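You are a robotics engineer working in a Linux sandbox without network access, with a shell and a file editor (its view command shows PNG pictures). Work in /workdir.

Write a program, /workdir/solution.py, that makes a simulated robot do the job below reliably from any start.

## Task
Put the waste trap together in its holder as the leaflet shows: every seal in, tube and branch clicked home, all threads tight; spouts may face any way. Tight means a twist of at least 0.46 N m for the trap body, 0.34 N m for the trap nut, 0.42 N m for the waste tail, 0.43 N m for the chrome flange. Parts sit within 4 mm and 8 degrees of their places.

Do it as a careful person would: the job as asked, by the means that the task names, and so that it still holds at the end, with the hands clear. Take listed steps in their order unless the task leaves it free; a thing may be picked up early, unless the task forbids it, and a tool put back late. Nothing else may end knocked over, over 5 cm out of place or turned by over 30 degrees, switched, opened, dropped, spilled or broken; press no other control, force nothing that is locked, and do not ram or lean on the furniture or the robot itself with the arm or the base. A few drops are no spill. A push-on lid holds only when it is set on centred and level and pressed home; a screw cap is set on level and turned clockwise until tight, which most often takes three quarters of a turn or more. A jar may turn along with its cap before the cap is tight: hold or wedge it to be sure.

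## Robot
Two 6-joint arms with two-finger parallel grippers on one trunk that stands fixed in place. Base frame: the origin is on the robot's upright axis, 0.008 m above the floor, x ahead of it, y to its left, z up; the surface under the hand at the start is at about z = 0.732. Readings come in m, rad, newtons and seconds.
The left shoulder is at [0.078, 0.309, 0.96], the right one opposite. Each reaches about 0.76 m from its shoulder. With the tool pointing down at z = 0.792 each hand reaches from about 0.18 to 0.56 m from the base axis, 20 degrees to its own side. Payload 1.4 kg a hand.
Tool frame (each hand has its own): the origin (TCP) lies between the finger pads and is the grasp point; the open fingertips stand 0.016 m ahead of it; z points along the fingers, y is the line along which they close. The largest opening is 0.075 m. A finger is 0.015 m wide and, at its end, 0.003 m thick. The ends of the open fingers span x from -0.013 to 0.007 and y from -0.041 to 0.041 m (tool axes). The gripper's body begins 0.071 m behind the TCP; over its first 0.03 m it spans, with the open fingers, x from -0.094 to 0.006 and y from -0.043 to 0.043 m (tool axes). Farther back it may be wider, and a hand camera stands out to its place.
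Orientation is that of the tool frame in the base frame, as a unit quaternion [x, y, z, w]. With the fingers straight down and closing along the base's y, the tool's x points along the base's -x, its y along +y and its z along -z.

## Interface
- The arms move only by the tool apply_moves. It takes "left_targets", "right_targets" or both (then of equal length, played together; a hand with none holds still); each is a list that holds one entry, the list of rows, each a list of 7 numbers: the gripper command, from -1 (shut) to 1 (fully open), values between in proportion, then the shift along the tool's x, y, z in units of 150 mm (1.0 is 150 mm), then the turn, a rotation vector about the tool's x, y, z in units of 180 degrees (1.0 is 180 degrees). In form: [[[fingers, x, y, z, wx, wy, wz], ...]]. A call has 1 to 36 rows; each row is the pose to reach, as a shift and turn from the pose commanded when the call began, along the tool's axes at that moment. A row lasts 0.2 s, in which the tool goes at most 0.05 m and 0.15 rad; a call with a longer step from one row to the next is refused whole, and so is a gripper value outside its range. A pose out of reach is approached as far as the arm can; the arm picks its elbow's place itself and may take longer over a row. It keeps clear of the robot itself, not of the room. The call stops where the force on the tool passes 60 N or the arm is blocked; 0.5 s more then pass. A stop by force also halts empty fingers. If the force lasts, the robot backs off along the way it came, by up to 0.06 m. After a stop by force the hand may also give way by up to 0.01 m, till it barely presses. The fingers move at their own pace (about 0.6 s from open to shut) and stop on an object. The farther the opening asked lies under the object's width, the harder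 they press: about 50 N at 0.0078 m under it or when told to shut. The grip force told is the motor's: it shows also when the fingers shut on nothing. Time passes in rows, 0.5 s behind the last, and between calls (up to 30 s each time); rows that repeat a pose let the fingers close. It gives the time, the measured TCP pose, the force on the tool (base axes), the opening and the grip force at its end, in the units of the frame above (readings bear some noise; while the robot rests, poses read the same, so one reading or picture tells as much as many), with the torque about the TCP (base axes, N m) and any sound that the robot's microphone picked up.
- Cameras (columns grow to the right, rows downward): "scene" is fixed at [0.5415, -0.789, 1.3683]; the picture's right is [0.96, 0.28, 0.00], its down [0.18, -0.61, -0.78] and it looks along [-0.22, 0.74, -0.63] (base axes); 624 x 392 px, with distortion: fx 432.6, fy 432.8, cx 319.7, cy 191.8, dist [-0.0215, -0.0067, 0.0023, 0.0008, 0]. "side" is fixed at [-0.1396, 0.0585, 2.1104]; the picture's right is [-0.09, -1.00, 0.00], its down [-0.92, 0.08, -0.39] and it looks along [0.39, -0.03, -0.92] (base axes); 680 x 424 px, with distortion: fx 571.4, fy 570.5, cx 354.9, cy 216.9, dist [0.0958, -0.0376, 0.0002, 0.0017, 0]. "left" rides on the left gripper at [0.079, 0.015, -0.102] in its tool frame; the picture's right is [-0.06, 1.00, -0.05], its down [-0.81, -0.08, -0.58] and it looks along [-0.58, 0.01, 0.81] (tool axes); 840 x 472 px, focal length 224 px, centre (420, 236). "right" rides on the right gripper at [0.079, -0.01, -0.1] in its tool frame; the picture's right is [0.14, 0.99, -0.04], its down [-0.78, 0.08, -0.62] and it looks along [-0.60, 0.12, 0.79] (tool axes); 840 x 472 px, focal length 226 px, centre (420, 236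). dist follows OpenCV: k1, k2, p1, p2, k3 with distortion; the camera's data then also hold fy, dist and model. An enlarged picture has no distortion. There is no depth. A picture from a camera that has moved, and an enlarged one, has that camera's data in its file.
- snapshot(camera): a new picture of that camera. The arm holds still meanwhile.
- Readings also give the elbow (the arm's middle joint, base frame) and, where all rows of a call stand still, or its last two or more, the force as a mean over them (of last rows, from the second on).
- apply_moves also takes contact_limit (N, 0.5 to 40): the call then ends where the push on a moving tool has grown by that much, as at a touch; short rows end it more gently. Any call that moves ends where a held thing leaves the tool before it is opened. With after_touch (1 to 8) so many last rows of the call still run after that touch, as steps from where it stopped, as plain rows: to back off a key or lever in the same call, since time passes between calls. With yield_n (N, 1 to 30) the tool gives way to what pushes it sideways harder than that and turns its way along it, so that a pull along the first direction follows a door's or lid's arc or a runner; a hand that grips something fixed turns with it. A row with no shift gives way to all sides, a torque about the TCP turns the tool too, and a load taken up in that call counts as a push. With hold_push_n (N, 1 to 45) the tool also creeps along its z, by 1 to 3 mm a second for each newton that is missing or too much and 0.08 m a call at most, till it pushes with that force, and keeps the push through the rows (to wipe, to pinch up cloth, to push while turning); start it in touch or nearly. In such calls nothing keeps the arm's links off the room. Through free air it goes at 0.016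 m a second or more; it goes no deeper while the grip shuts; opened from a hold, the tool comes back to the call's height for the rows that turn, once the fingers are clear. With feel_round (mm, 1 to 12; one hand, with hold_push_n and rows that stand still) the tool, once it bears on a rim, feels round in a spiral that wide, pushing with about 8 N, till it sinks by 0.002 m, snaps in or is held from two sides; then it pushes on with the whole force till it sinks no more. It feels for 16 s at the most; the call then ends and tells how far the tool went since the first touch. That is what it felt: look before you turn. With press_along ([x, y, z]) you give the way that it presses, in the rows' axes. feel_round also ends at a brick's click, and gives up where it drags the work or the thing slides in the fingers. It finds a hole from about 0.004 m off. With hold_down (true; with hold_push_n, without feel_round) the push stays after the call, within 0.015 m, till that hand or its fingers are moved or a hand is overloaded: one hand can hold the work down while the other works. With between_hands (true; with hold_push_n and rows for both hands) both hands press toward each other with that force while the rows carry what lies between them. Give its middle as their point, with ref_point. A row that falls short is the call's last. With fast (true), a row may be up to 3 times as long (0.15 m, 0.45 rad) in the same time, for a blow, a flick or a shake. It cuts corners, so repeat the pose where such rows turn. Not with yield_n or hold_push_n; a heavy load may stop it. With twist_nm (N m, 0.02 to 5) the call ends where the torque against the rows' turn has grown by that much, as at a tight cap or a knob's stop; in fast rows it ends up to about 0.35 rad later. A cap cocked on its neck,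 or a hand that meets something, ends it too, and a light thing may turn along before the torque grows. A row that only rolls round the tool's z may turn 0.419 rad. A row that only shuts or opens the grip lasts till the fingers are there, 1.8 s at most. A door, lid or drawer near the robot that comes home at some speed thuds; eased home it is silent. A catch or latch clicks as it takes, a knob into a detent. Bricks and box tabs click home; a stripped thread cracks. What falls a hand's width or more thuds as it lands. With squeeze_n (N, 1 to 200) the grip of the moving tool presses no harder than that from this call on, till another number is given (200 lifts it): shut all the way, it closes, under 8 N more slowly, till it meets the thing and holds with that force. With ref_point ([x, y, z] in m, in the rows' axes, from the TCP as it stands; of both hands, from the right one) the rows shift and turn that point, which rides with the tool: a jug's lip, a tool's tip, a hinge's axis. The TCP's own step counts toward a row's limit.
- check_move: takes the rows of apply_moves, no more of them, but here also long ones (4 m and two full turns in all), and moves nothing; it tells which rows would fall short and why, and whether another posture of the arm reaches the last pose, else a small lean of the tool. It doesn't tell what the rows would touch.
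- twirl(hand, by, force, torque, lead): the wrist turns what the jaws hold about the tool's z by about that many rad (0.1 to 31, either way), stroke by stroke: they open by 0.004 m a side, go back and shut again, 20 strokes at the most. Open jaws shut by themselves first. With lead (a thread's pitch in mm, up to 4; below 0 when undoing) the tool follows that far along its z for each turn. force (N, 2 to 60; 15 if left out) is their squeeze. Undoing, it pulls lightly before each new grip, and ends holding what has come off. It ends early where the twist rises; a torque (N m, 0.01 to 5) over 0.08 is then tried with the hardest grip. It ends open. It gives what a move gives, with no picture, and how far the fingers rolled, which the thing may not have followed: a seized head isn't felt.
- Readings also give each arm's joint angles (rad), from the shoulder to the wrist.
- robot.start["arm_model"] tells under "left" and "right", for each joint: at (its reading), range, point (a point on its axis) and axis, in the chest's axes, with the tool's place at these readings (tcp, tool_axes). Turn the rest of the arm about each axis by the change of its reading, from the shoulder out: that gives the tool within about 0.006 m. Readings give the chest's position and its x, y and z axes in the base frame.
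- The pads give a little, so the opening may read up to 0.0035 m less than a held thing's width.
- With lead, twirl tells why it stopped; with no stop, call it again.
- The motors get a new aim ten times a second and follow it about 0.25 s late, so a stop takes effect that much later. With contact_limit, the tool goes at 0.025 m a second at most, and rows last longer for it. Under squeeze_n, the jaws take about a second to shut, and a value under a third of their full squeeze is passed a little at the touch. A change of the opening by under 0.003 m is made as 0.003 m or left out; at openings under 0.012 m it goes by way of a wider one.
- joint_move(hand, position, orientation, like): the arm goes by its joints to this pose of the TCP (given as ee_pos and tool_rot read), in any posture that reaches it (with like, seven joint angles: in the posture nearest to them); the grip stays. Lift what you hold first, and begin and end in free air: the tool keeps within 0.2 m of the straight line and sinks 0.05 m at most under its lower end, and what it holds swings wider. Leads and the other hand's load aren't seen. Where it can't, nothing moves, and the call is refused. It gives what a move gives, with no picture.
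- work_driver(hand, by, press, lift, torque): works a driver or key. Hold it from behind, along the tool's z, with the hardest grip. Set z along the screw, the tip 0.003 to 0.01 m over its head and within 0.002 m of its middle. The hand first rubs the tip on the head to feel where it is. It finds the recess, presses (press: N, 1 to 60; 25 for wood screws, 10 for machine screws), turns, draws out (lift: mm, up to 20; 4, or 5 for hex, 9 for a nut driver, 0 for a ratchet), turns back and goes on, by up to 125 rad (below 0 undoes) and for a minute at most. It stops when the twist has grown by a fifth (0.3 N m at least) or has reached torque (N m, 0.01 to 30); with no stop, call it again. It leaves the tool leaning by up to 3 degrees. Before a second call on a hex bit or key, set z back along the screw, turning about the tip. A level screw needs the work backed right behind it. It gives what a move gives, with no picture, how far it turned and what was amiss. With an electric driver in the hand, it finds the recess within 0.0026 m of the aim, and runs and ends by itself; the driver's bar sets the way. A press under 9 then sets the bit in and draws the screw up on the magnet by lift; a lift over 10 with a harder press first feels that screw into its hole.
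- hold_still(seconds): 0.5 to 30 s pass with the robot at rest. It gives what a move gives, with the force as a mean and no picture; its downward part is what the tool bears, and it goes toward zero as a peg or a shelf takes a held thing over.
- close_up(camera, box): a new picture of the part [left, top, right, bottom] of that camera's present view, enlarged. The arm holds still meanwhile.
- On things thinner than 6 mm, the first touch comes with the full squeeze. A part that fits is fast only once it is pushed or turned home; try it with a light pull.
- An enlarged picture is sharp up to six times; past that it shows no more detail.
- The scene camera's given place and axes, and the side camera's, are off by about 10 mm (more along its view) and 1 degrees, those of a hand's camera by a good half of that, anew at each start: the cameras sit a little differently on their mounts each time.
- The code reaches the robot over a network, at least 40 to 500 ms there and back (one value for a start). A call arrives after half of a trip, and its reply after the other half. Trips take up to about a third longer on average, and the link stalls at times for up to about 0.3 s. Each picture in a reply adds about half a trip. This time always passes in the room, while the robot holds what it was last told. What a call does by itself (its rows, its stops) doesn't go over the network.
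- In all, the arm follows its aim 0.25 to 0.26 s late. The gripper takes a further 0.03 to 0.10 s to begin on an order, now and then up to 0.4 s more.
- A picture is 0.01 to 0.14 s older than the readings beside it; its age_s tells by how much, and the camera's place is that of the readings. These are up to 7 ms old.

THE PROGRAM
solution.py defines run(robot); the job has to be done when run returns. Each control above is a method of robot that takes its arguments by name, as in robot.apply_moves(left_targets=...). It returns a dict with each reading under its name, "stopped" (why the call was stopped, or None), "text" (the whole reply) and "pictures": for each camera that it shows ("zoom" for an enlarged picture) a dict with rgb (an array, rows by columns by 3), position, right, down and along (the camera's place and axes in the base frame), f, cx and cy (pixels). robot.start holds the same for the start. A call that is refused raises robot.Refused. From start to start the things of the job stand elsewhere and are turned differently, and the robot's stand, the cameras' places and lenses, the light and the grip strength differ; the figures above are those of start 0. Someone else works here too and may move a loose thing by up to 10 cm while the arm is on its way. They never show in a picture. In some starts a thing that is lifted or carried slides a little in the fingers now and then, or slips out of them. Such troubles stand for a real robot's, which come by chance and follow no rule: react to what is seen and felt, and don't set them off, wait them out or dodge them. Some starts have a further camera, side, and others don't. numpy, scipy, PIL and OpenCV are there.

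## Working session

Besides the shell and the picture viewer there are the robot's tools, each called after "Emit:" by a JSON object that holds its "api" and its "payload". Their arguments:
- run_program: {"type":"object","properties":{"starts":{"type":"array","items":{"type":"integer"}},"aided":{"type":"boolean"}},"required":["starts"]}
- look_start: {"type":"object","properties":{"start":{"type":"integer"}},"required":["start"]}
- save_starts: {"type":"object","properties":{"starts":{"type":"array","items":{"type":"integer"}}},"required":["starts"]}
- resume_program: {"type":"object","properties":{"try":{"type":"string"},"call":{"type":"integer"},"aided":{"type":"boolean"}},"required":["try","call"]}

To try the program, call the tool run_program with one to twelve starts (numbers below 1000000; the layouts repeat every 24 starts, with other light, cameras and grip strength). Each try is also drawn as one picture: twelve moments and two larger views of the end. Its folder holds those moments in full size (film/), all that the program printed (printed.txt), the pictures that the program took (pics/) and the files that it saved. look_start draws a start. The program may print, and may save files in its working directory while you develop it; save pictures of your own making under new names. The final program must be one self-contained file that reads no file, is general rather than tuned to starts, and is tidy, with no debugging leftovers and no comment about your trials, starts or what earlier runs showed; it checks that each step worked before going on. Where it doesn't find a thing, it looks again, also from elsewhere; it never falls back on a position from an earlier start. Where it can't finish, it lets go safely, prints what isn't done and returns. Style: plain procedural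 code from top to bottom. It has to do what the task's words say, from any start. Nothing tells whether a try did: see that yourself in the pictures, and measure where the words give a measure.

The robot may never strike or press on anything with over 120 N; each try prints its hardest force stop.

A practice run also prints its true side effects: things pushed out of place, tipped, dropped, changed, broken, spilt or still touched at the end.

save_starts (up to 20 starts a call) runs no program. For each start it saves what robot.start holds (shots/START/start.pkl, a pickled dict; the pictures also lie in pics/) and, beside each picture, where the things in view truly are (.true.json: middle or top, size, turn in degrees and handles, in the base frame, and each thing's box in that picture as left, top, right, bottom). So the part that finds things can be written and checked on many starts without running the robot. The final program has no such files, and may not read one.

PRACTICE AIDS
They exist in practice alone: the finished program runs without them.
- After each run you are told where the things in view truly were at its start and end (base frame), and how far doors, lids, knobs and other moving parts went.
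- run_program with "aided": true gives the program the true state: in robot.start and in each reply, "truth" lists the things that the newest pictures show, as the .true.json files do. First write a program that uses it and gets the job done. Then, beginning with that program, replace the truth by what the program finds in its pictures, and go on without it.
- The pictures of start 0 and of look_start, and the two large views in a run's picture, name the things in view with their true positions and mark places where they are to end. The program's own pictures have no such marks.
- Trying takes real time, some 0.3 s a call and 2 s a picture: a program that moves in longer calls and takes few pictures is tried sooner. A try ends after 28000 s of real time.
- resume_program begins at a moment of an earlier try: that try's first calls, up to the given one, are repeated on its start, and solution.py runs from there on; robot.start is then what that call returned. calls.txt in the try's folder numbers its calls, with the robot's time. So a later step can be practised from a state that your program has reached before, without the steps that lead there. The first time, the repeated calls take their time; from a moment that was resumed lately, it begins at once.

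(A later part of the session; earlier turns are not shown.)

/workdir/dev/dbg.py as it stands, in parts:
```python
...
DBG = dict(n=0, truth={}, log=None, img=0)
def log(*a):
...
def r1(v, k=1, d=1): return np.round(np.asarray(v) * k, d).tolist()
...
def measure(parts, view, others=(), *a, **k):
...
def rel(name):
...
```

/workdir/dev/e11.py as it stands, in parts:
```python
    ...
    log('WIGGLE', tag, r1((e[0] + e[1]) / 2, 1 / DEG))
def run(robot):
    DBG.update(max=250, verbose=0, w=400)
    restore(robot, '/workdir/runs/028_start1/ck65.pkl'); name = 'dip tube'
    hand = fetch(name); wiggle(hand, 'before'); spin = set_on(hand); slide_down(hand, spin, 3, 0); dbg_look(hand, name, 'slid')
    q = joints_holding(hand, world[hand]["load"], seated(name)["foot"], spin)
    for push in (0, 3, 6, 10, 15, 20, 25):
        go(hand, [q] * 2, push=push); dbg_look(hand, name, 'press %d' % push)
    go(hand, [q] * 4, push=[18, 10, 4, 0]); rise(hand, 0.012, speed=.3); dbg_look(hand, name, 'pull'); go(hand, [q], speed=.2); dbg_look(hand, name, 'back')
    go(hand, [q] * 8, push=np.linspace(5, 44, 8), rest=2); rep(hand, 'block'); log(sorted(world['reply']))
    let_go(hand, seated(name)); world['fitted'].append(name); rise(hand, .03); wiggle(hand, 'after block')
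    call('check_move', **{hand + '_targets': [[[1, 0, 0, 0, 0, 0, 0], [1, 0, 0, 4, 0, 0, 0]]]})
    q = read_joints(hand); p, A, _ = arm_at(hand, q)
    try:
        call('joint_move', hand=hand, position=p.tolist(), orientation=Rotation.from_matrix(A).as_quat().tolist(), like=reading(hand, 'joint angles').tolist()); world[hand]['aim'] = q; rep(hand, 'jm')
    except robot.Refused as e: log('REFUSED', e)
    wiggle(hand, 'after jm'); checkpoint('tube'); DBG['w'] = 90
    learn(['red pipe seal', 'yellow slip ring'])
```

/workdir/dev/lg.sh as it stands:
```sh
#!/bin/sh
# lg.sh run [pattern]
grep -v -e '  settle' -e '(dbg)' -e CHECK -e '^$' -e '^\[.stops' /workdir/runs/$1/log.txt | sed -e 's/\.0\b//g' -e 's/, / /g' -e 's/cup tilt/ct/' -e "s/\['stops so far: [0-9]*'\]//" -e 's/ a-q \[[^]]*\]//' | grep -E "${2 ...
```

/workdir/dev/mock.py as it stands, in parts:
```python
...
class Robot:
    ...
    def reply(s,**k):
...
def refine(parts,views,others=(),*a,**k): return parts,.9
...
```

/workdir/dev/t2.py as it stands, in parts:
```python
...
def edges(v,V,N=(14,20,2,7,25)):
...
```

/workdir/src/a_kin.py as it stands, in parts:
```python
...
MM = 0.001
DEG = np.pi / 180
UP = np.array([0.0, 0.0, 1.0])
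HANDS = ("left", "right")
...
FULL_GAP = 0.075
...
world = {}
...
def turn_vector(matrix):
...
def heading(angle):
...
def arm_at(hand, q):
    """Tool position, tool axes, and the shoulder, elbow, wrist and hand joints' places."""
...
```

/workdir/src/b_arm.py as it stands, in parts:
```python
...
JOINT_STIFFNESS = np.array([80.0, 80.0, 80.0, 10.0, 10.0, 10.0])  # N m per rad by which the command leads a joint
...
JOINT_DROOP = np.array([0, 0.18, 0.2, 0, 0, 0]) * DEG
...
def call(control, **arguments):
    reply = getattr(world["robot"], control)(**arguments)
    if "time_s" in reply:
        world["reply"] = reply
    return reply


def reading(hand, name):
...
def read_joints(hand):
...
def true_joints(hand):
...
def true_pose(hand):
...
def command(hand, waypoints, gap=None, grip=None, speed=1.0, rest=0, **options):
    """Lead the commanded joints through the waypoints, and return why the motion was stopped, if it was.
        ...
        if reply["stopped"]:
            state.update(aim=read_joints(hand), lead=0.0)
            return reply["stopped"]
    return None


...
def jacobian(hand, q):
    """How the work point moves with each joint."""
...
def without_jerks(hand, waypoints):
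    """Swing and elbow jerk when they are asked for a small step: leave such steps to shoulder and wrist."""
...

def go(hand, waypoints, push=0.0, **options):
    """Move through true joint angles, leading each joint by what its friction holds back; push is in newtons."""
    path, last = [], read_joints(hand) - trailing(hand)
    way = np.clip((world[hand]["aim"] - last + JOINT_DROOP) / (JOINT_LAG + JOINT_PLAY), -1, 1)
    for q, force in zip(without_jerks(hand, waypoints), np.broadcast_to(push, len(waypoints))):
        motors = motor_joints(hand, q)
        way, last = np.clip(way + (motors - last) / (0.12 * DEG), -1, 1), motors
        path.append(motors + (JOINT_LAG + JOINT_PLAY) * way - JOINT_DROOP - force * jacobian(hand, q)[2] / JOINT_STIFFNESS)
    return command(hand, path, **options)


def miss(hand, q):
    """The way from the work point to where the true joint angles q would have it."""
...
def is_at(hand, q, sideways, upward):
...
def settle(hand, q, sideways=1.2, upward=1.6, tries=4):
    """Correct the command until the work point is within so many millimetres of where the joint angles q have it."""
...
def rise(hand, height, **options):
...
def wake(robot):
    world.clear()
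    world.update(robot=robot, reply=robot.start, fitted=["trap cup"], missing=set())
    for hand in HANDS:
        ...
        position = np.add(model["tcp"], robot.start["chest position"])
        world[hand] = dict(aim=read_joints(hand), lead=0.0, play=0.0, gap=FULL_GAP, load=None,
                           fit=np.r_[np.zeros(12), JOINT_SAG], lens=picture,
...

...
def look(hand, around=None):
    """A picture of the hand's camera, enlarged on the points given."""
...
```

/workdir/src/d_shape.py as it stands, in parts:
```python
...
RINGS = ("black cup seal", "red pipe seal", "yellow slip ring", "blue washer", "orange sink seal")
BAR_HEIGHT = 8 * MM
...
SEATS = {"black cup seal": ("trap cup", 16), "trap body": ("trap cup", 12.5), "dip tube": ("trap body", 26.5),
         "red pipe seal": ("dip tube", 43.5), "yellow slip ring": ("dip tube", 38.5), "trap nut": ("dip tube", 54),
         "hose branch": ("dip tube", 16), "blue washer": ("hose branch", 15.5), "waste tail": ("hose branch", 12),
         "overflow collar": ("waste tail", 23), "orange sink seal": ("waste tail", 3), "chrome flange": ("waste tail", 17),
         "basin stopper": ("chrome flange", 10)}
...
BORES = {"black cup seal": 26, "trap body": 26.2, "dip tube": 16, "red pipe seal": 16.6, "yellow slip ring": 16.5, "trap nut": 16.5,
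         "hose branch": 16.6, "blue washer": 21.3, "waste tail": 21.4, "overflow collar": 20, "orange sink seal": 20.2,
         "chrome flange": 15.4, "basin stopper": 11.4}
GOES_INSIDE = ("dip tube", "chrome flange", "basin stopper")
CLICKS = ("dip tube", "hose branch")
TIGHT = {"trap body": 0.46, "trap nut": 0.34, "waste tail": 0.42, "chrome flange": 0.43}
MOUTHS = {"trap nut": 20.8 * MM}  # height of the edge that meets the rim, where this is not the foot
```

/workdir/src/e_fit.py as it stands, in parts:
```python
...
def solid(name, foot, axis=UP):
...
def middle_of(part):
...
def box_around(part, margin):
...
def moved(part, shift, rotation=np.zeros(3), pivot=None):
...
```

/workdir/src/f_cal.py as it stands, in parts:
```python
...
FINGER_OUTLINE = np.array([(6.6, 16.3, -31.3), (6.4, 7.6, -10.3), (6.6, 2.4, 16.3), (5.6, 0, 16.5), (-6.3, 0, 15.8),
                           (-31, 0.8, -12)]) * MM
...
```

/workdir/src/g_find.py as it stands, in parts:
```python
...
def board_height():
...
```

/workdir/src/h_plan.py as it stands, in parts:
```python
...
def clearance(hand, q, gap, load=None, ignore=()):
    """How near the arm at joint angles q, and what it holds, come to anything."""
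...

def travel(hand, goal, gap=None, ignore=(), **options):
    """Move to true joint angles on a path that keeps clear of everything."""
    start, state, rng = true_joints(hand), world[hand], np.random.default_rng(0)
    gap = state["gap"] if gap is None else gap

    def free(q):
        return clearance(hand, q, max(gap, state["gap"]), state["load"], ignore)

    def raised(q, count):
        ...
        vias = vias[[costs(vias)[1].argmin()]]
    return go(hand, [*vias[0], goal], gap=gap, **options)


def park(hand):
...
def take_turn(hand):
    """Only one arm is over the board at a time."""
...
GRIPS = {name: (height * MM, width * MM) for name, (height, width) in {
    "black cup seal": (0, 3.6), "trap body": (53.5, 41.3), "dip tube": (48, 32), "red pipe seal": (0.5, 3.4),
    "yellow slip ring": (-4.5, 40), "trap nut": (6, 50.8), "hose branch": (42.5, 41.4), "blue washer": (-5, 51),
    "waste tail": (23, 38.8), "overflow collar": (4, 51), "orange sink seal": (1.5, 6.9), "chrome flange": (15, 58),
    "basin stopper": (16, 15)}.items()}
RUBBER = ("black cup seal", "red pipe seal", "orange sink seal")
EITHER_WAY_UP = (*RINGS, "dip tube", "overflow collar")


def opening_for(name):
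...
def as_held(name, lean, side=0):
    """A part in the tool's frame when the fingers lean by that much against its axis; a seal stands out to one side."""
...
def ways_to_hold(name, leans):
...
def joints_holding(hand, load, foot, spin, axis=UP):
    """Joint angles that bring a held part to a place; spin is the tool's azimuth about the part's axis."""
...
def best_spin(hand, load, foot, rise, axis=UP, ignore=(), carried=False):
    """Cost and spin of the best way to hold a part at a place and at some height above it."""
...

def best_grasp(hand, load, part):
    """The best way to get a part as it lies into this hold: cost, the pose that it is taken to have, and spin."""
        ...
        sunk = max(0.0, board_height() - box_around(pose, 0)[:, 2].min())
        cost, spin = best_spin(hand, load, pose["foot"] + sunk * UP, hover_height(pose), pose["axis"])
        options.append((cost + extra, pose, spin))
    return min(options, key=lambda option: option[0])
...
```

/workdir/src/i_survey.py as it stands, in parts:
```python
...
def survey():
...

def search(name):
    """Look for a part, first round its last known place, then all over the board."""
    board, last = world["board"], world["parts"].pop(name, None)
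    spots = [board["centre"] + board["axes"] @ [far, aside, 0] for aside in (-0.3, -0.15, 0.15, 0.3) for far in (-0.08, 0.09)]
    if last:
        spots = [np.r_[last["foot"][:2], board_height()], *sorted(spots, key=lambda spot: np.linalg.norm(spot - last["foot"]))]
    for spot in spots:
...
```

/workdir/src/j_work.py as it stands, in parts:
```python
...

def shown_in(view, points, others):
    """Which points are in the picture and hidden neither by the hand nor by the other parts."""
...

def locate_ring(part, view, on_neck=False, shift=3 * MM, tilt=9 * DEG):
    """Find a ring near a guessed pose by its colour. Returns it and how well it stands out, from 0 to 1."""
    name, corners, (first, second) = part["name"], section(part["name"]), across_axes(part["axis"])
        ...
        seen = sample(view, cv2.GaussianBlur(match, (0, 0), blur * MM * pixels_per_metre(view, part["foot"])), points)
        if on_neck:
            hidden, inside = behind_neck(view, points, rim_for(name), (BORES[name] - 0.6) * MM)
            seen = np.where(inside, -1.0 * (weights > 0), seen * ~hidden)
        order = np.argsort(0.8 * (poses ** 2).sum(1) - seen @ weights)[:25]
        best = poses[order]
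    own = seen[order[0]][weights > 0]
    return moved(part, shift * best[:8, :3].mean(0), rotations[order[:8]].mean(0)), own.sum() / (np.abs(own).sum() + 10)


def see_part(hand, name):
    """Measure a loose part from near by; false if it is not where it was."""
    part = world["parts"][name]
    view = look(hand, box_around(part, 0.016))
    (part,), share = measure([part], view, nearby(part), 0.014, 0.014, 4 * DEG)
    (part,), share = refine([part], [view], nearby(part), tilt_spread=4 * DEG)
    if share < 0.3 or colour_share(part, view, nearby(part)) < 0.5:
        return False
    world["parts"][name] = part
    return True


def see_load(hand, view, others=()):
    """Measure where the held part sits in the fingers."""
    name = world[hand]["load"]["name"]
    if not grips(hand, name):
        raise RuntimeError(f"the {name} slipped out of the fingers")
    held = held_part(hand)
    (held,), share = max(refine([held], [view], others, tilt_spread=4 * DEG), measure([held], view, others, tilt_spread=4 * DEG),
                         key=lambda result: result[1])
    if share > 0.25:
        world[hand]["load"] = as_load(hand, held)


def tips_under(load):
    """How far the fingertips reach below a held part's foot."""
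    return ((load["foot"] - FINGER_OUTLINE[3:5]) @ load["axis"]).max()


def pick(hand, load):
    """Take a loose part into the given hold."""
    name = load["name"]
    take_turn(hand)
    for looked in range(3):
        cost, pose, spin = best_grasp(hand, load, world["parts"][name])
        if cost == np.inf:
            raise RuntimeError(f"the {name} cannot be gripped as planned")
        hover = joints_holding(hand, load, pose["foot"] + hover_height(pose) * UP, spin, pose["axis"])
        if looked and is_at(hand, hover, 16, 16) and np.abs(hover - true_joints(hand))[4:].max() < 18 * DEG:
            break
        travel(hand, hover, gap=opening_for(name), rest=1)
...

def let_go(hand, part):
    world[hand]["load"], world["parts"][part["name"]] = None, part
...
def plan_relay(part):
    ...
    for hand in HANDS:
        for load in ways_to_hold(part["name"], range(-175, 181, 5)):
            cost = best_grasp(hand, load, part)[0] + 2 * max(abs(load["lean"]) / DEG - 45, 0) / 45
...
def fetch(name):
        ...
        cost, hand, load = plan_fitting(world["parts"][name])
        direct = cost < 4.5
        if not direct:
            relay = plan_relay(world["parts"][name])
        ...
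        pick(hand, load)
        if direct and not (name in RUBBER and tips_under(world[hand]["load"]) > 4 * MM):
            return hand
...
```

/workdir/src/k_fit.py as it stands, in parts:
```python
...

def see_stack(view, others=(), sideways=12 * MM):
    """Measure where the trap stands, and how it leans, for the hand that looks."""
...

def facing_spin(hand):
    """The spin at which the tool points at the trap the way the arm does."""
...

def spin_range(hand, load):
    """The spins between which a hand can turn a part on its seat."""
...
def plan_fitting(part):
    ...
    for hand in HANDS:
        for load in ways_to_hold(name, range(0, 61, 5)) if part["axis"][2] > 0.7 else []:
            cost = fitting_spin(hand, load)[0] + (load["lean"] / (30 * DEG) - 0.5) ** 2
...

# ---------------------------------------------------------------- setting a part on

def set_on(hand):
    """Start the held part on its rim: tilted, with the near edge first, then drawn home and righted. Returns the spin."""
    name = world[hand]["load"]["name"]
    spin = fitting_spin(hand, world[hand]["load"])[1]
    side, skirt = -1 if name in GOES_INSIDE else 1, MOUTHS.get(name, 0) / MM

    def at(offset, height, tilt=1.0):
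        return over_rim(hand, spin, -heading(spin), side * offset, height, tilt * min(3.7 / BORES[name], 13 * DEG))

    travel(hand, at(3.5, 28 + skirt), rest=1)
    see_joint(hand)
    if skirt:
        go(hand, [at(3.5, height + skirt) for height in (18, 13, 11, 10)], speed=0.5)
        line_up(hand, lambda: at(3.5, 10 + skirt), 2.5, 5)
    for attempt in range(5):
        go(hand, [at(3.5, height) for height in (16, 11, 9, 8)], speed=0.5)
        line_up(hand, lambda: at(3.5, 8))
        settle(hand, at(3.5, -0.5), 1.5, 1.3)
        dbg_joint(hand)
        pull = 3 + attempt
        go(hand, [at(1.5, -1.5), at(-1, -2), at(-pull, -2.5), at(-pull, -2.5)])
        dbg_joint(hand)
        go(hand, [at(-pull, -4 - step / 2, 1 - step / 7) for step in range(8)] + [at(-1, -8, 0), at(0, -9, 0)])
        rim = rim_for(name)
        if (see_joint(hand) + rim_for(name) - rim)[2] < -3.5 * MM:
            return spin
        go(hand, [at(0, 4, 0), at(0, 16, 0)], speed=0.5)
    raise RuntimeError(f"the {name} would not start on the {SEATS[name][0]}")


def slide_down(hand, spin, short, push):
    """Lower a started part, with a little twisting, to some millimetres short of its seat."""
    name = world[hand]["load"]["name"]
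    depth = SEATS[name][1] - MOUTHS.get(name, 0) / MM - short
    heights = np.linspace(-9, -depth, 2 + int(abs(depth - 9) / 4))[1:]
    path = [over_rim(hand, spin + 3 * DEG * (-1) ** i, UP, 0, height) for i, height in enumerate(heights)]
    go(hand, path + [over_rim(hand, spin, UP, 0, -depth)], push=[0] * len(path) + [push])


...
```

```bash
cd /workdir && sh dev/lg.sh 028_start5 'stroke|proof|RESULT|slid|press' 140 | head -60
```

```text
#28 slid l p [0.5 1.5 113.3] F [0.5 -0.9 -0.4] Tz 0.02 g 39.6 52.7  
  stroke -22..-87 turned 65 twist 0.01 [-1.3 -0.5 -1.6] 39.6  
  stroke 42..-87 turned 195 twist 0.04 [-0.4 -0.2 -1.7] 40  
  stroke 42..-87 turned 324 twist 0.09 [-3.6 0.9 -0.3] 39.6  
  stroke 42..-87 turned 454 twist 0.10 [-3.6 -0.3 -0.2] 39.2  
  stroke 42..-87 turned 584 twist -0.02 [0.6 0.2 -1.1] 40  
  stroke 42..-87 turned 714 twist 0.04 [-1 1 -1] 39.8  
  stroke 42..-87 turned 843 twist 0.10 [-4 0.6 0.1] 38.8  
  stroke 42..-24 turned 910 twist 0.12 [-1 -0.1 2.4] 39.8 stopped in row 17 (left hand): the torque grew by the amount asked; th 
    proof -10.6 1.29 
RESULT trap body [-1.2 -0.6 39.5] tilt 1 depth 12.5 guess 12 t 140 17:17:36
#112 slid l p [-6.2 4.1 143] F [1.5 -0.7 7.2] Tz -0.05 g 30.2 53  
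#114 press 8 l p [-6.1 4.7 143.1] F [-0.4 0.1 9.9] Tz -0.02 g 30.2 52.8  
#114 press l p [-6.1 4.7 143.1] F [-0.4 0.1 9.9] Tz -0.02 g 30.2 52.8  
#116 press 16 l p [-7.1 5.5 142.6] F [-1 -0.2 18.7] Tz -0.01 g 30.2 52.6  
#116 press l p [-7.1 5.5 142.6] F [-1 -0.2 18.7] Tz -0.01 g 30.2 52.6  
#118 press 24 l p [-9.2 6.3 136.1] F [-1.2 0.2 24.3] Tz -0.05 g 30.2 52.8  
#118 press l p [-9.2 6.3 136.1] F [-1.2 0.2 24.3] Tz -0.05 g 30.2 52.8  
#120 press 32 l p [-8.5 7.7 136.5] F [2.5 -0.6 27.3] Tz -0.02 g 30.2 53.3  
#120 press l p [-8.5 7.7 136.5] F [2.5 -0.6 27.3] Tz -0.02 g 30.2 53.3  
#122 press 40 l p [-5.7 5.6 141.7] F [-1.7 0.6 2] Tz -0.03 g 30.2 52.6  stopped in row 4 (left hand): the arm was blocked; the commanded pos
#122 press l p [-5.7 5.6 141.7] F [-1.7 0.6 2] Tz -0.03 g 30.2 52.6  stopped in row 4 (left hand): the arm was blocked; the commanded pose i
#124 press 48 l p [-8.3 6.5 140.9] F [-2.9 1.2 5.4] Tz -0.08 g 30.4 53.2  stopped in row 11 (left hand): the arm was blocked; the commanded 
#124 press l p [-8.3 6.5 140.9] F [-2.9 1.2 5.4] Tz -0.08 g 30.4 53.2  stopped in row 11 (left hand): the arm was blocked; the commanded pos
RESULT dip tube [0 0 78] tilt 180 depth 27.5 guess 30 t 243 17:20:20
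#162 slid l p [-13 7 120.9] F [0.4 -0.2 0.9] Tz 0 g 37.8 52.9  
RESULT yellow slip ring [-1 0 105] tilt 0 depth 43 guess 37.499999999999986 t 287 17:21:44
#202 slid l p [-14 7.9 117.5] F [2.3 -0.5 9.5] Tz 0 g 48.8 52.7  
  stroke -22..-82 turned 60 twist 0.06 [-0.3 0 4.5] 48.8  
  stroke 37..-82 turned 180 twist 0.08 [-1.7 -0.3 0.4] 49.2  
  stroke 37..-82 turned 300 twist 0.11 [-2.7 0.9 3.1] 49.4  
  stroke 37..-82 turned 420 twist 0.02 [1.6 -0.5 3.1] 49.6  
  stroke 37..-82 turned 540 twist 0.05 [-3.3 -0.2 3.2] 49.8  
  stroke 37..-82 turned 660 twist 0.06 [-2.6 0.3 1] 50  
  stroke 37..-82 turned 780 twist 0.05 [-1.6 -0.3 0.2] 50  
  stroke 37..-81 turned 899 twist 0.30 [-0.1 -0.5 0.6] 50.2  
  stroke 37..9 turned 927 twist 0.05 [-0.3 -0.1 1.8] 48.8 stopped in row 11 (left hand): the torque grew by the amount asked; th 
    proof -10.5 1.06 
RESULT trap nut [0 0 95] tilt 0 depth 53 guess 54.499999999999986 t 464 17:28:35
#283 slid l p [-0.3 1.5 188.3] F [0.2 0.7 2.9] Tz 0.04 g 39.8 53.5  
#285 press 8 l p [0.9 3.9 188.3] F [0.9 0.1 8.1] Tz 0.01 g 39.8 52.7  
#285 press l p [0.9 3.9 188.3] F [0.9 0.1 8.1] Tz 0.01 g 39.8 52.7  
#287 press 16 l p [-1.5 4.1 187.5] F [0.5 0.4 13.5] Tz 0.01 g 39.8 53.4  
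#287 press l p [-1.5 4.1 187.5] F [0.5 0.4 13.5] Tz 0.01 g 39.8 53.4  
#289 press 24 l p [-2.1 4.4 183.2] F [-1 0.1 22.1] Tz 0 g 39.8 52.7  
#289 press l p [-2.1 4.4 183.2] F [-1 0.1 22.1] Tz 0 g 39.8 52.7  
#291 press 32 l p [-2.1 4.7 180.6] F [0.4 0.9 25.9] Tz -0.01 g 39.8 52.9  
#291 press l p [-2.1 4.7 180.6] F [0.4 0.9 25.9] Tz -0.01 g 39.8 52.9  
#293 press 40 l p [7.7 -0.5 190.1] F [0.3 0.3 0.7] Tz -0.02 g 39.8 53.1  stopped in row 4 (left hand): the arm was blocked; the commanded po
#293 press l p [7.7 -0.5 190.1] F [0.3 0.3 0.7] Tz -0.02 g 39.8 53.1  stopped in row 4 (left hand): the arm was blocked; the commanded pose 
#295 press 48 l p [1.9 1.9 187.3] F [0.6 -0.5 1] Tz 0.01 g 39.8 53.4  stopped in row 11 (left hand): the arm was blocked; the commanded pose
#295 press l p [1.9 1.9 187.3] F [0.6 -0.5 1] Tz 0.01 g 39.8 53.4  stopped in row 11 (left hand): the arm was blocked; the commanded pose is
RESULT hose branch [-0.7 1 132] tilt 0 depth 16 guess 20 t 526 17:30:24
#321 slid r p [-5.3 -1.6 185.1] F [1.4 0.3 0.9] Tz 0 g 48.8 52.1  
RESULT blue washer [-1 0 172] tilt 0 depth 16 guess 15 t 561 17:31:24
#400 slid l p [-11.2 12.5 222.1] F [0.9 -0.1 5.1] Tz -0.02 g 37.2 51.8  
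  stroke -21..-73 turned 51 twist -0.01 [2.1 -1 5.3] 37.2  
  stroke 27..-73 turned 152 twist -0.02 [-2.7 0.3 2.2] 36.8  
  stroke 27..-73 turned 253 twist 0.02 [-0.4 -0.6 1.8] 38.8  
  stroke 27..-72 turned 352 twist -0.00 [2.1 -0.3 0.3] 0  
```

```bash
cd /workdir && for r in 028_start0 028_start1 028_start2 028_start3 028_start5 029_start1; do echo $r; sh dev/lg.sh $r . 140 | grep -A1 -E '^#[0-9]+ (press [lr]|slid|press [0-9]+ r)' | grep -v -e '^--' | paste - - | grep -E 'tilt 1[78]|\[.* 1[34][0-9]\] tilt' | sed -e 's/Tz.*TRUE/T/' -e 's/press//' | cut -c1-100 | head -12; done; grep -n -B2 -A2 "heard" runs/029_start1/log.txt | cut -c1-150
```

```text
028_start0
#116 slid r p [-3.6 -2.6 144.6] F [-0.6 -1 5.3] T [-1 0 78] tilt 178 ct 0
    TRUE [-1 0 78] tilt 178 ct 0	#120  16 r p [-4.4 -2.5 144.4] F [0.4 0.8 17] Tz 0.01 g 31.1 49.4  
#120  r p [-4.4 -2.5 144.4] F [0.4 0.8 17] T [-1 0 78] tilt 178 ct 0
    TRUE [-1 0 78] tilt 179 ct 0	#124  32 r p [-6.4 -3.8 138.3] F [1.6 0.2 28.7] Tz -0.02 g 31.1 48.
#124  r p [-6.4 -3.8 138.3] F [1.6 0.2 28.7] T [-1 0 78] tilt 178 ct 0
    TRUE [0 0 78] tilt 178 ct 0	#128  48 r p [-4.4 -1.6 143.1] F [0.9 -0.8 3.2] Tz 0 g 30.8 48.9  st
#128  r p [-4.4 -1.6 143.1] F [0.9 -0.8 3.2] T [0 0 78] tilt 179 ct 0
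#359 slid l p [2 5.3 188.6] F [-2.2 0.1 4.7] T [2 -1 132] tilt 2 ct 0
#361  l p [1 3.2 189.2] F [-1.8 -0.8 9.2] T [2 -1 132] tilt 2 ct 0
#363  l p [0.5 3.4 189.3] F [-1 0.5 18] T [2 -1 132] tilt 2 ct 0
#365  l p [-0 4.4 182.6] F [-2.6 0.6 24.5] T [3 -1 132] tilt 2 ct 0
#367  l p [-1.8 6.5 182.6] F [-1.1 0.1 27.8] T [1 0 132] tilt 1 ct 0
028_start1
028_start2
028_start3
#134 slid l p [-2.9 5 144.2] F [-2.3 0.9 4.1] T [0 1 78] tilt 180 ct 0
#136  l p [-2.7 5.4 144.1] F [-1.5 -0.5 7.6] T [0 1 78] tilt 179 ct 0
#138  l p [-3.4 5.6 144] F [0 -0.5 17.6] T [0 1 78] tilt 179 ct 0
#140  l p [-5 6.3 139.6] F [0.2 -1.1 23.8] T [0 1 78] tilt 179 ct 0
#142  l p [-4.2 3.8 143.3] F [-1 -0.2 1.1] T [0 1 78] tilt 179 ct 0
#144  l p [-4.3 3.4 143.7] F [-4 0.6 3.3] T [0 1 78] tilt 178 ct 0
#146  l p [-8.5 4.7 142.2] F [-1.7 0.5 0.6] T [3 -1 80] tilt 178 ct 3
028_start5
#112 slid l p [-6.2 4.1 143] F [1.5 -0.7 7.2] T [0 0 79] tilt 178 ct 0
#114  l p [-6.1 4.7 143.1] F [-0.4 0.1 9.9] T [0 0 79] tilt 178 ct 0
#116  l p [-7.1 5.5 142.6] F [-1 -0.2 18.7] T [0 0 79] tilt 178 ct 0
#118  l p [-9.2 6.3 136.1] F [-1.2 0.2 24.3] T [-1 0 79] tilt 178 ct 0
#120  l p [-8.5 7.7 136.5] F [2.5 -0.6 27.3] T [-1 0 79] tilt 178 ct 1
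#122  l p [-5.7 5.6 141.7] F [-1.7 0.6 2] T [0 0 79] tilt 178 ct 0
#124  l p [-8.3 6.5 140.9] F [-2.9 1.2 5.4] T [-1 0 79] tilt 177 ct 0
#283 slid l p [-0.3 1.5 188.3] F [0.2 0.7 2.9] T [0 -0 133] tilt 2 ct 0
#285  l p [0.9 3.9 188.3] F [0.9 0.1 8.1] T [0 -0 133] tilt 2 ct 0
#287  l p [-1.5 4.1 187.5] F [0.5 0.4 13.5] T [-1 -0 133] tilt 1 ct 0
#289  l p [-2.1 4.4 183.2] F [-1 0.1 22.1] T [0 -0 133] tilt 1 ct 0
#291  l p [-2.1 4.7 180.6] F [0.4 0.9 25.9] T [0 -0 132] tilt 1 ct 0
029_start1
25-#121 press 6 r p [-3.3, -2.8, 144.4] a-q [-0.1, 3.0, 1.7, 5.1, -0.0, -0.9] F [0.6, 0.9, 7.6] Tz -0.02 g 30.7 51.3  
26-    TRUE [0.0, 0.0, 79.0] tilt 1 cup tilt 0
27:#123 TEXT heard: snap
28-#123 press 10 r p [-3.9, -3.1, 143.2] a-q [-0.0, 4.4, 2.9, 7.6, 0.3, -0.7] F [1.3, 0.6, 11.3] Tz -0.02 g 30.7 51.3  
29-    TRUE [-1.0, -1.0, 78.0] tilt 1 cup tilt 0
```

```bash
cd /workdir && cp -r src /workdir/dev/src_028 && python3 - <<'E'
import re
def sub(path, old, new, count=1):
    s=open(path).read(); assert old in s, (path, old); open(path,'w').write(s.replace(old,new,count))

# ---- arm
sub('src/b_arm.py','''    reply = getattr(world["robot"], control)(**arguments)
    if "time_s" in reply:
        world["reply"] = reply
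    return reply
''','''    reply = world["reply"] = getattr(world["robot"], control)(**arguments)
    world["heard"] += "".join(line for line in reply["text"].splitlines() if line.startswith("heard"))
    return reply


def clicked():
    return "snap" in world["heard"] or "click" in world["heard"]
''')
sub('src/b_arm.py','''            state.update(aim=read_joints(hand), lead=0.0)
            return reply["stopped"]
    return None
''','''            state.update(aim=read_joints(hand), lead=0.0, stopped=True)
            return reply["stopped"]
    return None


def renew_command(hand):
    """After a stop the commanded pose is only roughly known. In free air, set it to the pose that is read."""
    q = read_joints(hand)
    try:
        call("joint_move", hand=hand, position=reading(hand, "ee_pos").tolist(), orientation=reading(hand, "tool_rot").tolist(),
             like=reading(hand, "joint angles").tolist())
    except world["robot"].Refused:
        return
    world[hand].update(aim=q, lead=0.0, stopped=False)
''')
sub('src/b_arm.py','''def go(hand, waypoints, push=0.0, **options):
    """Move through true joint angles, leading each joint by what its friction holds back; push is in newtons."""
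''','''def effort(hand, q, push, twist):
    """The lead with which the joints press down with a push (N) and turn clockwise with a twist (N m)."""
    upright = turn_vector(arm_at(hand, q + 1e-5 * np.eye(6))[1] @ arm_at(hand, q)[1].T)[:, 2] / 1e-5
    return -(push * jacobian(hand, q)[2] + twist * upright) / JOINT_STIFFNESS


def go(hand, waypoints, push=0.0, twist=0.0, **options):
    """Move through true joint angles, leading each joint by what its friction holds back."""
''')
sub('src/b_arm.py','''    for q, force in zip(without_jerks(hand, waypoints), np.broadcast_to(push, len(waypoints))):
''','''    for q, force, torque, _ in zip(without_jerks(hand, waypoints), *np.broadcast_arrays(push, twist, range(len(waypoints)))):
''')
sub('src/b_arm.py','- JOINT_DROOP - force * jacobian(hand, q)[2] / JOINT_STIFFNESS)','- JOINT_DROOP + effort(hand, q, force, torque))')
sub('src/b_arm.py','fitted=["trap cup"], missing=set())','heard="", fitted=["trap cup"], missing=set())')
sub('src/b_arm.py','gap=FULL_GAP, load=None,','gap=FULL_GAP, load=None, stopped=False,')

# ---- plan
sub('src/h_plan.py','''def travel(hand, goal, gap=None, ignore=(), **options):
    """Move to true joint angles on a path that keeps clear of everything."""
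    start, state, rng = true_joints(hand), world[hand], np.random.default_rng(0)
    gap = state["gap"] if gap is None else gap

    def free(q):
        return clearance(hand, q, max(gap, state["gap"]), state["load"], ignore)
''','''def free_path(hand, goal, gap):
    """Waypoints to true joint angles that keep clear of everything."""
    start, state, rng = true_joints(hand), world[hand], np.random.default_rng(0)

    def free(q):
        return clearance(hand, q, max(gap, state["gap"]), state["load"])
''')
sub('src/h_plan.py','''    return go(hand, [*vias[0], goal], gap=gap, **options)
''','''    return [*vias[0], goal]


def travel(hand, goal, gap=None, rest=0):
    gap = world[hand]["gap"] if gap is None else gap
    for _ in range(3):
        if world[hand]["stopped"]:
            renew_command(hand)
        if not go(hand, free_path(hand, goal, gap), gap=gap, rest=rest):
            return
        check_hold(hand)
        rise(hand, 0.04)
    raise RuntimeError(f"something is in the {hand} arm's way")
''')
sub('src/h_plan.py','"black cup seal": (0, 3.6)','"black cup seal": (-1.2, 3.6)')
sub('src/h_plan.py','"red pipe seal": (0.5, 3.4)','"red pipe seal": (-1.2, 3.4)')
sub('src/h_plan.py','"orange sink seal": (1.5, 6.9)','"orange sink seal": (-0.5, 6.9)')
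sub('src/h_plan.py','''EITHER_WAY_UP = (*RINGS, "dip tube", "overflow collar")
''','''EITHER_WAY_UP = (*RINGS, "dip tube", "overflow collar")
LEANS = np.r_[-175:50:5, 50:60:2, 60:181:5]  # finest where the arm is at the end of its reach
''')
sub('src/h_plan.py','''        cost, spin = best_spin(hand, load, pose["foot"] + sunk * UP, hover_height(pose), pose["axis"])
''','''        cost, spin = best_spin(hand, load, pose["foot"] + sunk * UP, hover_height(pose), pose["axis"],
                               world["fitted"] if over_trap(pose) else ())
''')
sub('src/h_plan.py','''def best_grasp(hand, load, part):''','''def over_trap(part):
    return np.linalg.norm((middle_of(part) - world["parts"]["trap cup"]["foot"])[:2]) < 0.035


def best_grasp(hand, load, part):''')

# ---- work
s=open('src/j_work.py').read()
a=s.index('def see_part('); b=s.index('def let_go(')
s=s[:a]+'''def see_part(hand, name):
    """Measure a loose part from near by; false if it is not where it was."""
    part, others = world["parts"][name], nearby(world["parts"][name])
    view, share = look(hand, box_around(part, 0.016)), 0.0
    if not (name in RINGS and over_trap(part)):
        (part,), share = measure([part], view, others, 0.014, 0.014, 4 * DEG)
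        (part,), share = refine([part], [view], others, tilt_spread=4 * DEG)
    if name in RINGS and share < 0.55:
        part, share = max((part, share), locate_ring(part, view, others), key=lambda result: result[1])
    if share < 0.3 or (share < 0.65 and colour_share(part, view, others) < 0.5):
        return False
    world["parts"][name] = part
    return True


def see_load(hand, view, others=()):
    """Measure where the held part sits in the fingers."""
    check_hold(hand)
    held = held_part(hand)
    if held["name"] in RINGS:
        held, share = locate_ring(held, view, others)
    else:
        (slid,), slid_share = measure([held], view, others, tilt_spread=4 * DEG)
        (held,), share = refine([held], [view], others, tilt_spread=4 * DEG)
        held, share = (slid, slid_share) if slid_share > share + 0.05 else (held, share)
    if share > 0.25:
        world[hand]["load"] = as_load(hand, held)


def tips_under(load):
    """How far the fingertips reach below a held part's foot."""
    return ((load["foot"] - FINGER_OUTLINE[3:5]) @ load["axis"]).max()


def pick(hand, load):
    """Take a loose part into the given hold, and lift it unless it is already started on the trap."""
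    name = load["name"]
    take_turn(hand)
    for looked in range(4):
        cost, pose, spin = best_grasp(hand, load, world["parts"][name])
        if cost == np.inf:
            raise RuntimeError(f"the {name} cannot be gripped as planned")
        hover = joints_holding(hand, load, pose["foot"] + hover_height(pose) * UP, spin, pose["axis"])
        if looked == 3 or (looked and is_at(hand, hover, 16, 16) and np.abs(hover - true_joints(hand))[4:].max() < 18 * DEG):
            break
        travel(hand, hover, opening_for(name), rest=1)
        if not see_part(hand, name):
            world["missing"].add(name)
            raise RuntimeError(f"the {name} is not where it was")
    off_bar = name in RINGS and (pose["foot"][2] < board_height() + BAR_HEIGHT / 2 or over_trap(pose))
    lowest = max(tips_under(load) - 0.5 * MM, 0) * off_bar
    path = [joints_holding(hand, load, pose["foot"] + (lowest + height) * UP, spin, pose["axis"])
            for height in (hover_height(pose) - 0.015, 0.008, 0.004, 0.002, 0)]
    go(hand, path[:-1], speed=0.4)
    settle(hand, path[-1], 1.8, 0.8 if name in RUBBER else 1.5, 6)
    if is_at(hand, path[-1], 4, 2 if name in RINGS else 4):
        command(hand, [], grip=0)
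    if world[hand]["gap"] or not grips(hand, name):
        rise(hand, 0.03, grip=opening_for(name))
        raise RuntimeError(f"the grasp missed the {name}")
    axes = true_pose(hand)[1]
    world[hand]["load"] = dict(load, spout=world["parts"].pop(name)["spout"] @ axes,
                               foot=load["foot"] + (miss(hand, path[-1]) - lowest * UP) @ axes * [1, 0, 1])
    if not is_started(pose):
        go(hand, [path[1], hover], speed=0.5)
        see_load(hand, look(hand, box_around(held_part(hand), 0.012)))


'''+s[b:]
s=s.replace('''def shown_in(view''','''def check_hold(hand):
    if world[hand]["load"] and not grips(hand, world[hand]["load"]["name"]):
        raise RuntimeError(f"the {world[hand]['load']['name']} slipped out of the fingers")


def shown_in(view''')
s=s.replace('''def locate_ring(part, view, on_neck=False, shift=3 * MM, tilt=9 * DEG):
    """Find a ring near a guessed pose by its colour. Returns it and how well it stands out, from 0 to 1."""''','''def locate_ring(part, view, others, shift=3 * MM, tilt=9 * DEG):
    """Find a ring near a guessed pose by its colour, then by its edges. Returns it and how well it stands out, from 0 to 1."""''')
s=s.replace('''        if on_neck:
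            hidden, inside = behind_neck(view, points, rim_for(name), (BORES[name] - 0.6) * MM)
            seen = np.where(inside, -1.0 * (weights > 0), seen * ~hidden)
''','''        hidden, inside = behind_neck(view, points, rim_for(name), (BORES[name] - 0.6) * MM)
        seen = np.where(inside, -1.0 * (weights > 0), seen * ~hidden)
''')
s=s.replace('''    return moved(part, shift * best[:8, :3].mean(0), rotations[order[:8]].mean(0)), own.sum() / (np.abs(own).sum() + 10)
''','''    part = moved(part, shift * best[:8, :3].mean(0), rotations[order[:8]].mean(0))
    (part,), _ = refine([part], [view], others, 1 * MM, 2 * DEG, reaches=(0.8, 0.5, 0.4))
    return part, own.sum() / (np.abs(own).sum() + 10)
''')
s=s.replace('ways_to_hold(part["name"], range(-175, 181, 5))','ways_to_hold(part["name"], LEANS)')
s=s.replace('''        direct = cost < 4.5
''','''        direct = cost < 4.5 or is_started(world["parts"][name])
''')
s=s.replace('tips_under(world[hand]["load"]) > 4 * MM','tips_under(world[hand]["load"]) > 5 * MM')
open('src/j_work.py','w').write(s)

# ---- fit
s=open('src/k_fit.py').read()
a=s.index('def see_stack('); b=s.index('def facing_spin(')
s=s[:a]+'''def see_stack(view, others=()):
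    """Measure where the trap stands for the hand that looks, and how it leans in its holder."""
    upper = upper_stack()
    top, pivot = upper[-1], middle_of(upper[-1])
    righted = [moved(part, 0, 0.5 * np.cross(stack_axis(), UP), pivot) for part in upper]
    found, share = measure(righted, view, others, 12 * MM, 10 * MM, 1 * DEG)
    if share > 0.25:
        for part in stack():
            world["parts"][part["name"]] = moved(part, middle_of(found[-1]) - pivot, np.cross(top["axis"], found[-1]["axis"]), pivot)


def look_at_joint(hand, part):
    return look(hand, np.r_[box_around(part, 0.01), box_around(solid("trap cup", rim_for(part["name"]) - 0.055 * UP), 0.01)])


def off_rim(part):
    """How many millimetres a part's mouth is beside the trap's axis, and how many over its rim."""
    offset = (part["foot"] + MOUTHS.get(part["name"], 0) * part["axis"] - rim_for(part["name"])) / MM
    return np.linalg.norm(np.cross(offset, stack_axis())), offset @ stack_axis()


def askew(part):
    return np.arccos(min(part["axis"] @ stack_axis(), 1))


def is_started(part):
    """Whether a rigid part is past its rim."""
    aside, height = off_rim(part)
    return part["name"] not in RUBBER and aside < 8 and height < -3.5 and askew(part) < 10 * DEG


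def see_joint(hand):
    """Measure the held part and the trap in one picture."""
    view = look_at_joint(hand, held_part(hand))
    see_load(hand, view, upper_stack())
    see_stack(view, [held_part(hand)])


'''+s[b:]
s=s.replace('''def spin_range(hand, load):''','''def spin_of(hand):
    closing = true_pose(hand)[1][:, 1]
    return facing_spin(hand) + (np.arctan2(-closing[0], closing[1]) - facing_spin(hand) + np.pi) % (2 * np.pi) - np.pi


def spin_range(hand, load):''')
s=s.replace('ways_to_hold(name, range(0, 61, 5))','ways_to_hold(name, LEANS[(LEANS >= 0) & (LEANS <= 60)])')
a=s.index('# ---------------------------------------------------------------- setting a part on')
s=s[:a]+'''# ---------------------------------------------------------------- setting a part on

def press_down(hand, depth, hardest):
    """Lower the load to a depth (mm) under the rim, twisting a little and pressing harder while it sticks."""
    spin, height, push = spin_of(hand), off_rim(held_part(hand))[1], 0.0
    for step in range(20):
        if height < 1.5 - depth or push > hardest or clicked():
            break
        aim = max(height - 7, -depth - 1)
        go(hand, [over_rim(hand, spin + 3 * DEG * (-1) ** step, UP, 0, (height + aim) / 2), over_rim(hand, spin, UP, 0, aim)], push)
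        height = off_rim(held_part(hand))[1]
        log('    press aim %.1f at %.1f aside %.1f push %.1f' % (aim, height, off_rim(held_part(hand))[0], push), r1(reading(hand, 'ft_force')), rel(world[hand]['load']['name']))
        push = max(0.0, push + 0.27 * (height - aim))
    if push > 2:
        go(hand, [over_rim(hand, spin, UP, 0, height)] * 2, [push / 2, 0])


def set_on(hand):
    """Start the held part on its rim: tilted, with one edge first, then drawn home and righted.

    A seal that still hangs on the rim is first pressed over it with the level part.
    """
    name = world[hand]["load"]["name"]
    spin = fitting_spin(hand, world[hand]["load"])[1]
    side, skirt = -1 if name in GOES_INSIDE else 1, MOUTHS.get(name, 0) / MM
    on_seal = world["fitted"][-1] in RUBBER and name not in GOES_INSIDE

    def at(offset, height, tilt=1.0):
        return over_rim(hand, spin, -heading(spin), side * offset, height, tilt * min(3.7 / BORES[name], 13 * DEG))

    travel(hand, at(0, 30, 0) if on_seal else at(3.5, 28 + skirt), rest=1)
    see_joint(hand)
    if skirt:
        go(hand, [at(3.5, height + skirt) for height in (18, 13, 11, 10)], speed=0.5)
        line_up(hand, lambda: at(3.5, 10 + skirt), 2.5, 5)
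    for attempt in range(6):
        if on_seal and attempt == 0:
            go(hand, [at(0, height, 0) for height in (18, 13, 11, 10)], speed=0.5)
            line_up(hand, lambda: at(0, 10, 0), 1.2)
            settle(hand, at(0, 4, 0), 1.0, 2.5, 2)
        else:
            go(hand, [at(3.5, height) for height in (16, 11, 9, 8)], speed=0.5)
            line_up(hand, lambda: at(3.5, 8))
            settle(hand, at(3.5, -0.5), 1.5, 1.3)
            pull = 3 + attempt / 2
            go(hand, [at(1.5, -1.5), at(-1, -2), at(-pull, -2.5), at(-pull, -2.5)])
            go(hand, [at(-pull, -4 - step / 2, 1 - step / 7) for step in range(8)] + [at(-1, -8, 0), at(0, -9, 0)])
        press_down(hand, 6, 8 if on_seal else 3)
        see_load(hand, look_at_joint(hand, held_part(hand)), upper_stack())
        log('#%d started?' % DBG['n'], attempt, r1(off_rim(held_part(hand))), 'askew %.0f' % (askew(held_part(hand)) / DEG), rel(name), rel(world['fitted'][-1]))
        if is_started(held_part(hand)):
            return
        go(hand, [at(0, 4, 0), at(0, 16, 0)], speed=0.5)
    rise(hand, 0.02 + skirt * MM)
    raise RuntimeError(f"the {name} would not start on the {SEATS[name][0]}")


def hook_seal(hand):
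    """Hook the far side of a seal that is held by its wall over the rim, and draw it on."""
    load = world[hand]["load"]
    name, spin = load["name"], fitting_spin(hand, load)[1]
    low, drop = load["side"] * heading(spin + np.pi / 2), max(6.5, tips_under(load) / MM + 4.5)

    def at(offset, far_side):
        return over_rim(hand, spin, low, offset, far_side + drop / 2, drop / (2 * BORES[name]))

    travel(hand, at(1.5, 24), rest=1)
    see_joint(hand)
    for _ in range(4):
        go(hand, [at(1.5, height) for height in (12, 8, 6, 5)], speed=0.5)
        line_up(hand, lambda: at(1.5, 3), 1.0, 2.0)
        line_up(hand, lambda: at(1.5, -2), 1.0, 1.3)
        lowest = max(tips_under(world[hand]["load"]) / MM, -1) - drop
        go(hand, [at(-0.8, -2.5), at(-0.8, -2.5), at(-0.8, lowest)])
        see_joint(hand)
        aside, height = off_rim(held_part(hand))
        if aside < 1.5 and height < 1.5:
            break


def see_on_trap(hand, name):
    """Look for a part between its rim and its seat; false if it is not there."""
    view = look_at_joint(hand, seated(name, SEATS[name][1] * MM))
    see_stack(view, [] if name in RINGS else [seated(name)])
    found = []
    for short in np.arange(0, SEATS[name][1] + 4, 7) * MM:
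        if name in RINGS:
            found.append(locate_ring(seated(name, short), view, upper_stack()))
        else:
            (part,), share = measure([seated(name, short)], view, upper_stack(), 5 * MM, 3 * MM, 3 * DEG)
            found.append((part, share * colour_share(part, view, upper_stack())))
    part, score = max(found, key=lambda result: result[1])
    log('#%d on trap' % DBG['n'], name, [(r1(off_rim(p)), round(askew(p) / DEG), round(float(s), 2)) for p, s in sorted(found, key=lambda r: -r[1])[:2]], rel(name))
    world["parts"][name] = part
    (world["missing"].discard if score > 0.25 else world["missing"].add)(name)
    return score > 0.25


def sits_well(part):
    """Whether a part is in its place; a ring or the collar need only be on its neck, for the next part takes it along."""
    name, (aside, height) = part["name"], off_rim(part)
    if name in RUBBER:
        return aside < 2.2 - min(height, 0) / 4 and height < 2 and askew(part) < 16 * DEG
    if name in (*RINGS, "overflow collar"):
        return aside < 5 and height < -5
    return np.linalg.norm(middle_of(part) - middle_of(seated(name))) < 4 * MM and askew(part) < 7 * DEG


# ---------------------------------------------------------------- clicks and threads

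def click_home(hand):
    """Press on the held part, harder and harder and in the end with some twisting, until it clicks."""
    spin, height, push = spin_of(hand), off_rim(held_part(hand))[1], 0
    while not clicked() and push < 28:
        twists = np.array([5, -5, 0]) * DEG * (push > 12)
        go(hand, over_rim(hand, spin + twists, UP, 0, height), push + np.array([2, 4, 4]))
        push += 4
        log('    click push', push, r1(reading(hand, 'ft_force')), rel(world[hand]['load']['name']))
    go(hand, [over_rim(hand, spin, UP, 0, height)] * 4, push * np.array([0.7, 0.4, 0.15, 0]))
    if not clicked():
        raise RuntimeError(f"the {world[hand]['load']['name']} did not click")


def twist_on(hand, centre):
    """The torque with which the hand twists something clockwise about an upright axis."""
    return float((reading(hand, "ft_torque") + np.cross(true_pose(hand)[0] - centre, reading(hand, "ft_force")))[2])


def screw_home(hand):
    """Turn the held part clockwise, stroke by stroke, until it is tight. Returns how far it was turned."""
    name = world[hand]["load"]["name"]
    hold = as_held(name, world[hand]["load"]["lean"])
    first, last = spin_range(hand, hold)
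    wanted, turned = TIGHT[name] + 0.35, 0.0

    def arc(end, step):
        spins = np.linspace(spin_of(hand), end, 2 + int(abs(end - spin_of(hand)) / (step * DEG)))[1:]
        return joints_holding(hand, world[hand]["load"], seated(name, THREAD_LENGTH * max(1 - turned / THREAD_TURN, 0))["foot"], spins)

    def regrip(end):
        world[hand]["load"] = hold
        path = arc(end, 7)
        go(hand, path, grip=opening_for(name))
        settle(hand, path[-1], 2.5, 2.5, 2)

    while turned < 2.5 * THREAD_TURN:
        start, path = spin_of(hand), arc(first, 7 if turned + spin_of(hand) - first < 0.75 * THREAD_TURN else 4.5)
        push = 4 if turned < 1.2 * THREAD_TURN else 9
        stopped = go(hand, [*path, path[-1]], [push] * len(path) + [0], grip=0, twist_nm=0.3)
        check_hold(hand)
        turned += max(start - spin_of(hand), 20 * DEG)
        log('  stroke %d..%d turned %d twist %.2f' % (start / DEG, spin_of(hand) / DEG, turned / DEG, twist_on(hand, rim_for(name))), r1(reading(hand, 'ft_force')), r1(reading(hand, 'finger_gap'), 1e3), 'STOP' if stopped else '', rel(name), yaws())
        if stopped or twist_on(hand, rim_for(name)) > 0.4:
            regrip(min(last, (first + last) / 2 + 20 * DEG))
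            command(hand, [], grip=0)
            start, twist = spin_of(hand), 0.0
            for _ in range(12):
                go(hand, arc(spin_of(hand) - 3.5 * DEG, 2), 4, twist)
                twist = max(twist_on(hand, rim_for(name)), 0)
                log('    proof %.1f %.2f' % (spin_of(hand) / DEG, twist), r1(reading(hand, 'ft_force')), rel(name), yaws())
                if twist > wanted or spin_of(hand) < first:
                    break
            go(hand, [*arc(spin_of(hand), 2)] * 2, [2, 0], [twist / 2, 0])
            check_hold(hand)
            turned += max(start - spin_of(hand), 0)
            if twist > wanted:
                return turned
        regrip(last)
    command(hand, [], grip=0)
    raise RuntimeError(f"the {name} does not get tight")


# ---------------------------------------------------------------- the job

def attach(hand):
    """Fit the held part to the trap, let go of it and check that it sits in its place."""
    name, world["heard"] = world[hand]["load"]["name"], ""
    if name in RUBBER:
        hook_seal(hand)
    else:
        if not is_started(held_part(hand)):
            set_on(hand)
        short = THREAD_LENGTH if name in TIGHT else max(tips_under(world[hand]["load"]) + 1.5 * MM, 0)
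        press_down(hand, SEATS[name][1] - (MOUTHS.get(name, 0) + short) / MM, 10)
    if name in CLICKS:
        click_home(hand)
    felt_home = name in CLICKS or (name in TIGHT and screw_home(hand) > 0.8 * THREAD_TURN)
    let_go(hand, seated(name))
    if not felt_home and not (see_on_trap(hand, name) and sits_well(world["parts"][name])):
        raise RuntimeError(f"the {name} does not sit in its place")


def free_hands():
    """Let go safely of whatever is held, and note what has been dropped."""
    for hand in (hand for hand in HANDS if world[hand]["load"]):
        try:
            check_hold(hand)
            if not is_started(held_part(hand)):
                put_down(hand)
        except RuntimeError:
            world["missing"].add(world[hand]["load"]["name"])
        if world[hand]["load"]:
            let_go(hand, held_part(hand))


def fit(name):
    """Find, fetch and attach a part, trying again after a mishap."""
    for _ in range(8):
        try:
            if name in world["missing"] or name not in world["parts"]:
                search(name)
            if name in (*TIGHT, *CLICKS) or not sits_well(world["parts"][name]):
                attach(fetch(name))
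        except (RuntimeError, world["robot"].Refused) as trouble:
            print(f"Trying again: {trouble}.")
            free_hands()
            continue
        world["parts"].update({below: seated(below) for below in world["fitted"][1:] + [name] * (name not in RUBBER)})
        world["fitted"].append(name)
        return
    raise RuntimeError(f"the {name} could not be fitted")
'''
open('src/k_fit.py','w').write(s)
sub('src/d_shape.py','''MOUTHS =''','''THREAD_LENGTH, THREAD_TURN = 6.5 * MM, 910 * DEG
MOUTHS =''')

# ---- search
sub('src/i_survey.py','''    if last:
        spots =''','''    if last and name in SEATS and over_trap(last) and check_trap(name):
        return
    if last:
        spots =''')
sub('src/i_survey.py','''def search(name):
    """Look for a part, first round its last known place, then all over the board."""''','''def check_trap(name):
    """Look with one hand, then with the other, whether a part is on the trap."""
    for hand in HANDS:
        (cost, spin), load = min(((fitting_spin(hand, load), load) for load in ways_to_hold(name, range(20, 61, 10))),
                                 key=lambda option: option[0][0] + option[1]["lean"])
        if cost < np.inf:
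            take_turn(hand)
            travel(hand, joints_holding(hand, load, rim_for(name) + 0.04 * UP, spin), FULL_GAP, rest=1)
            if see_on_trap(hand, name):
                return True
            del world["parts"][name]
    return False


def search(name):
    """Look for a part, first round its last known place, then all over the board."""''')

open('src/z_main.py','w').write('''

def run(robot):
    wake(robot)
    try:
        survey()
        for name in SEATS:
            fit(name)
        print("The trap is put together.")
    except (RuntimeError, robot.Refused) as trouble:
        print(f"Stopped: {trouble}. Not done: {', '.join(name for name in SEATS if name not in world['fitted'])}.")
    if "parts" in world:
        free_hands()
        for hand in HANDS:
            park(hand)
''')
E
sed -n '/^def survey/,/^def find_again/p' src/i_survey.py | tail -8
```

```text
            views += taken
    calibrate(views)
    find_board(views)
    find_parts(views)
    return views


def find_again(name, views, area):
```

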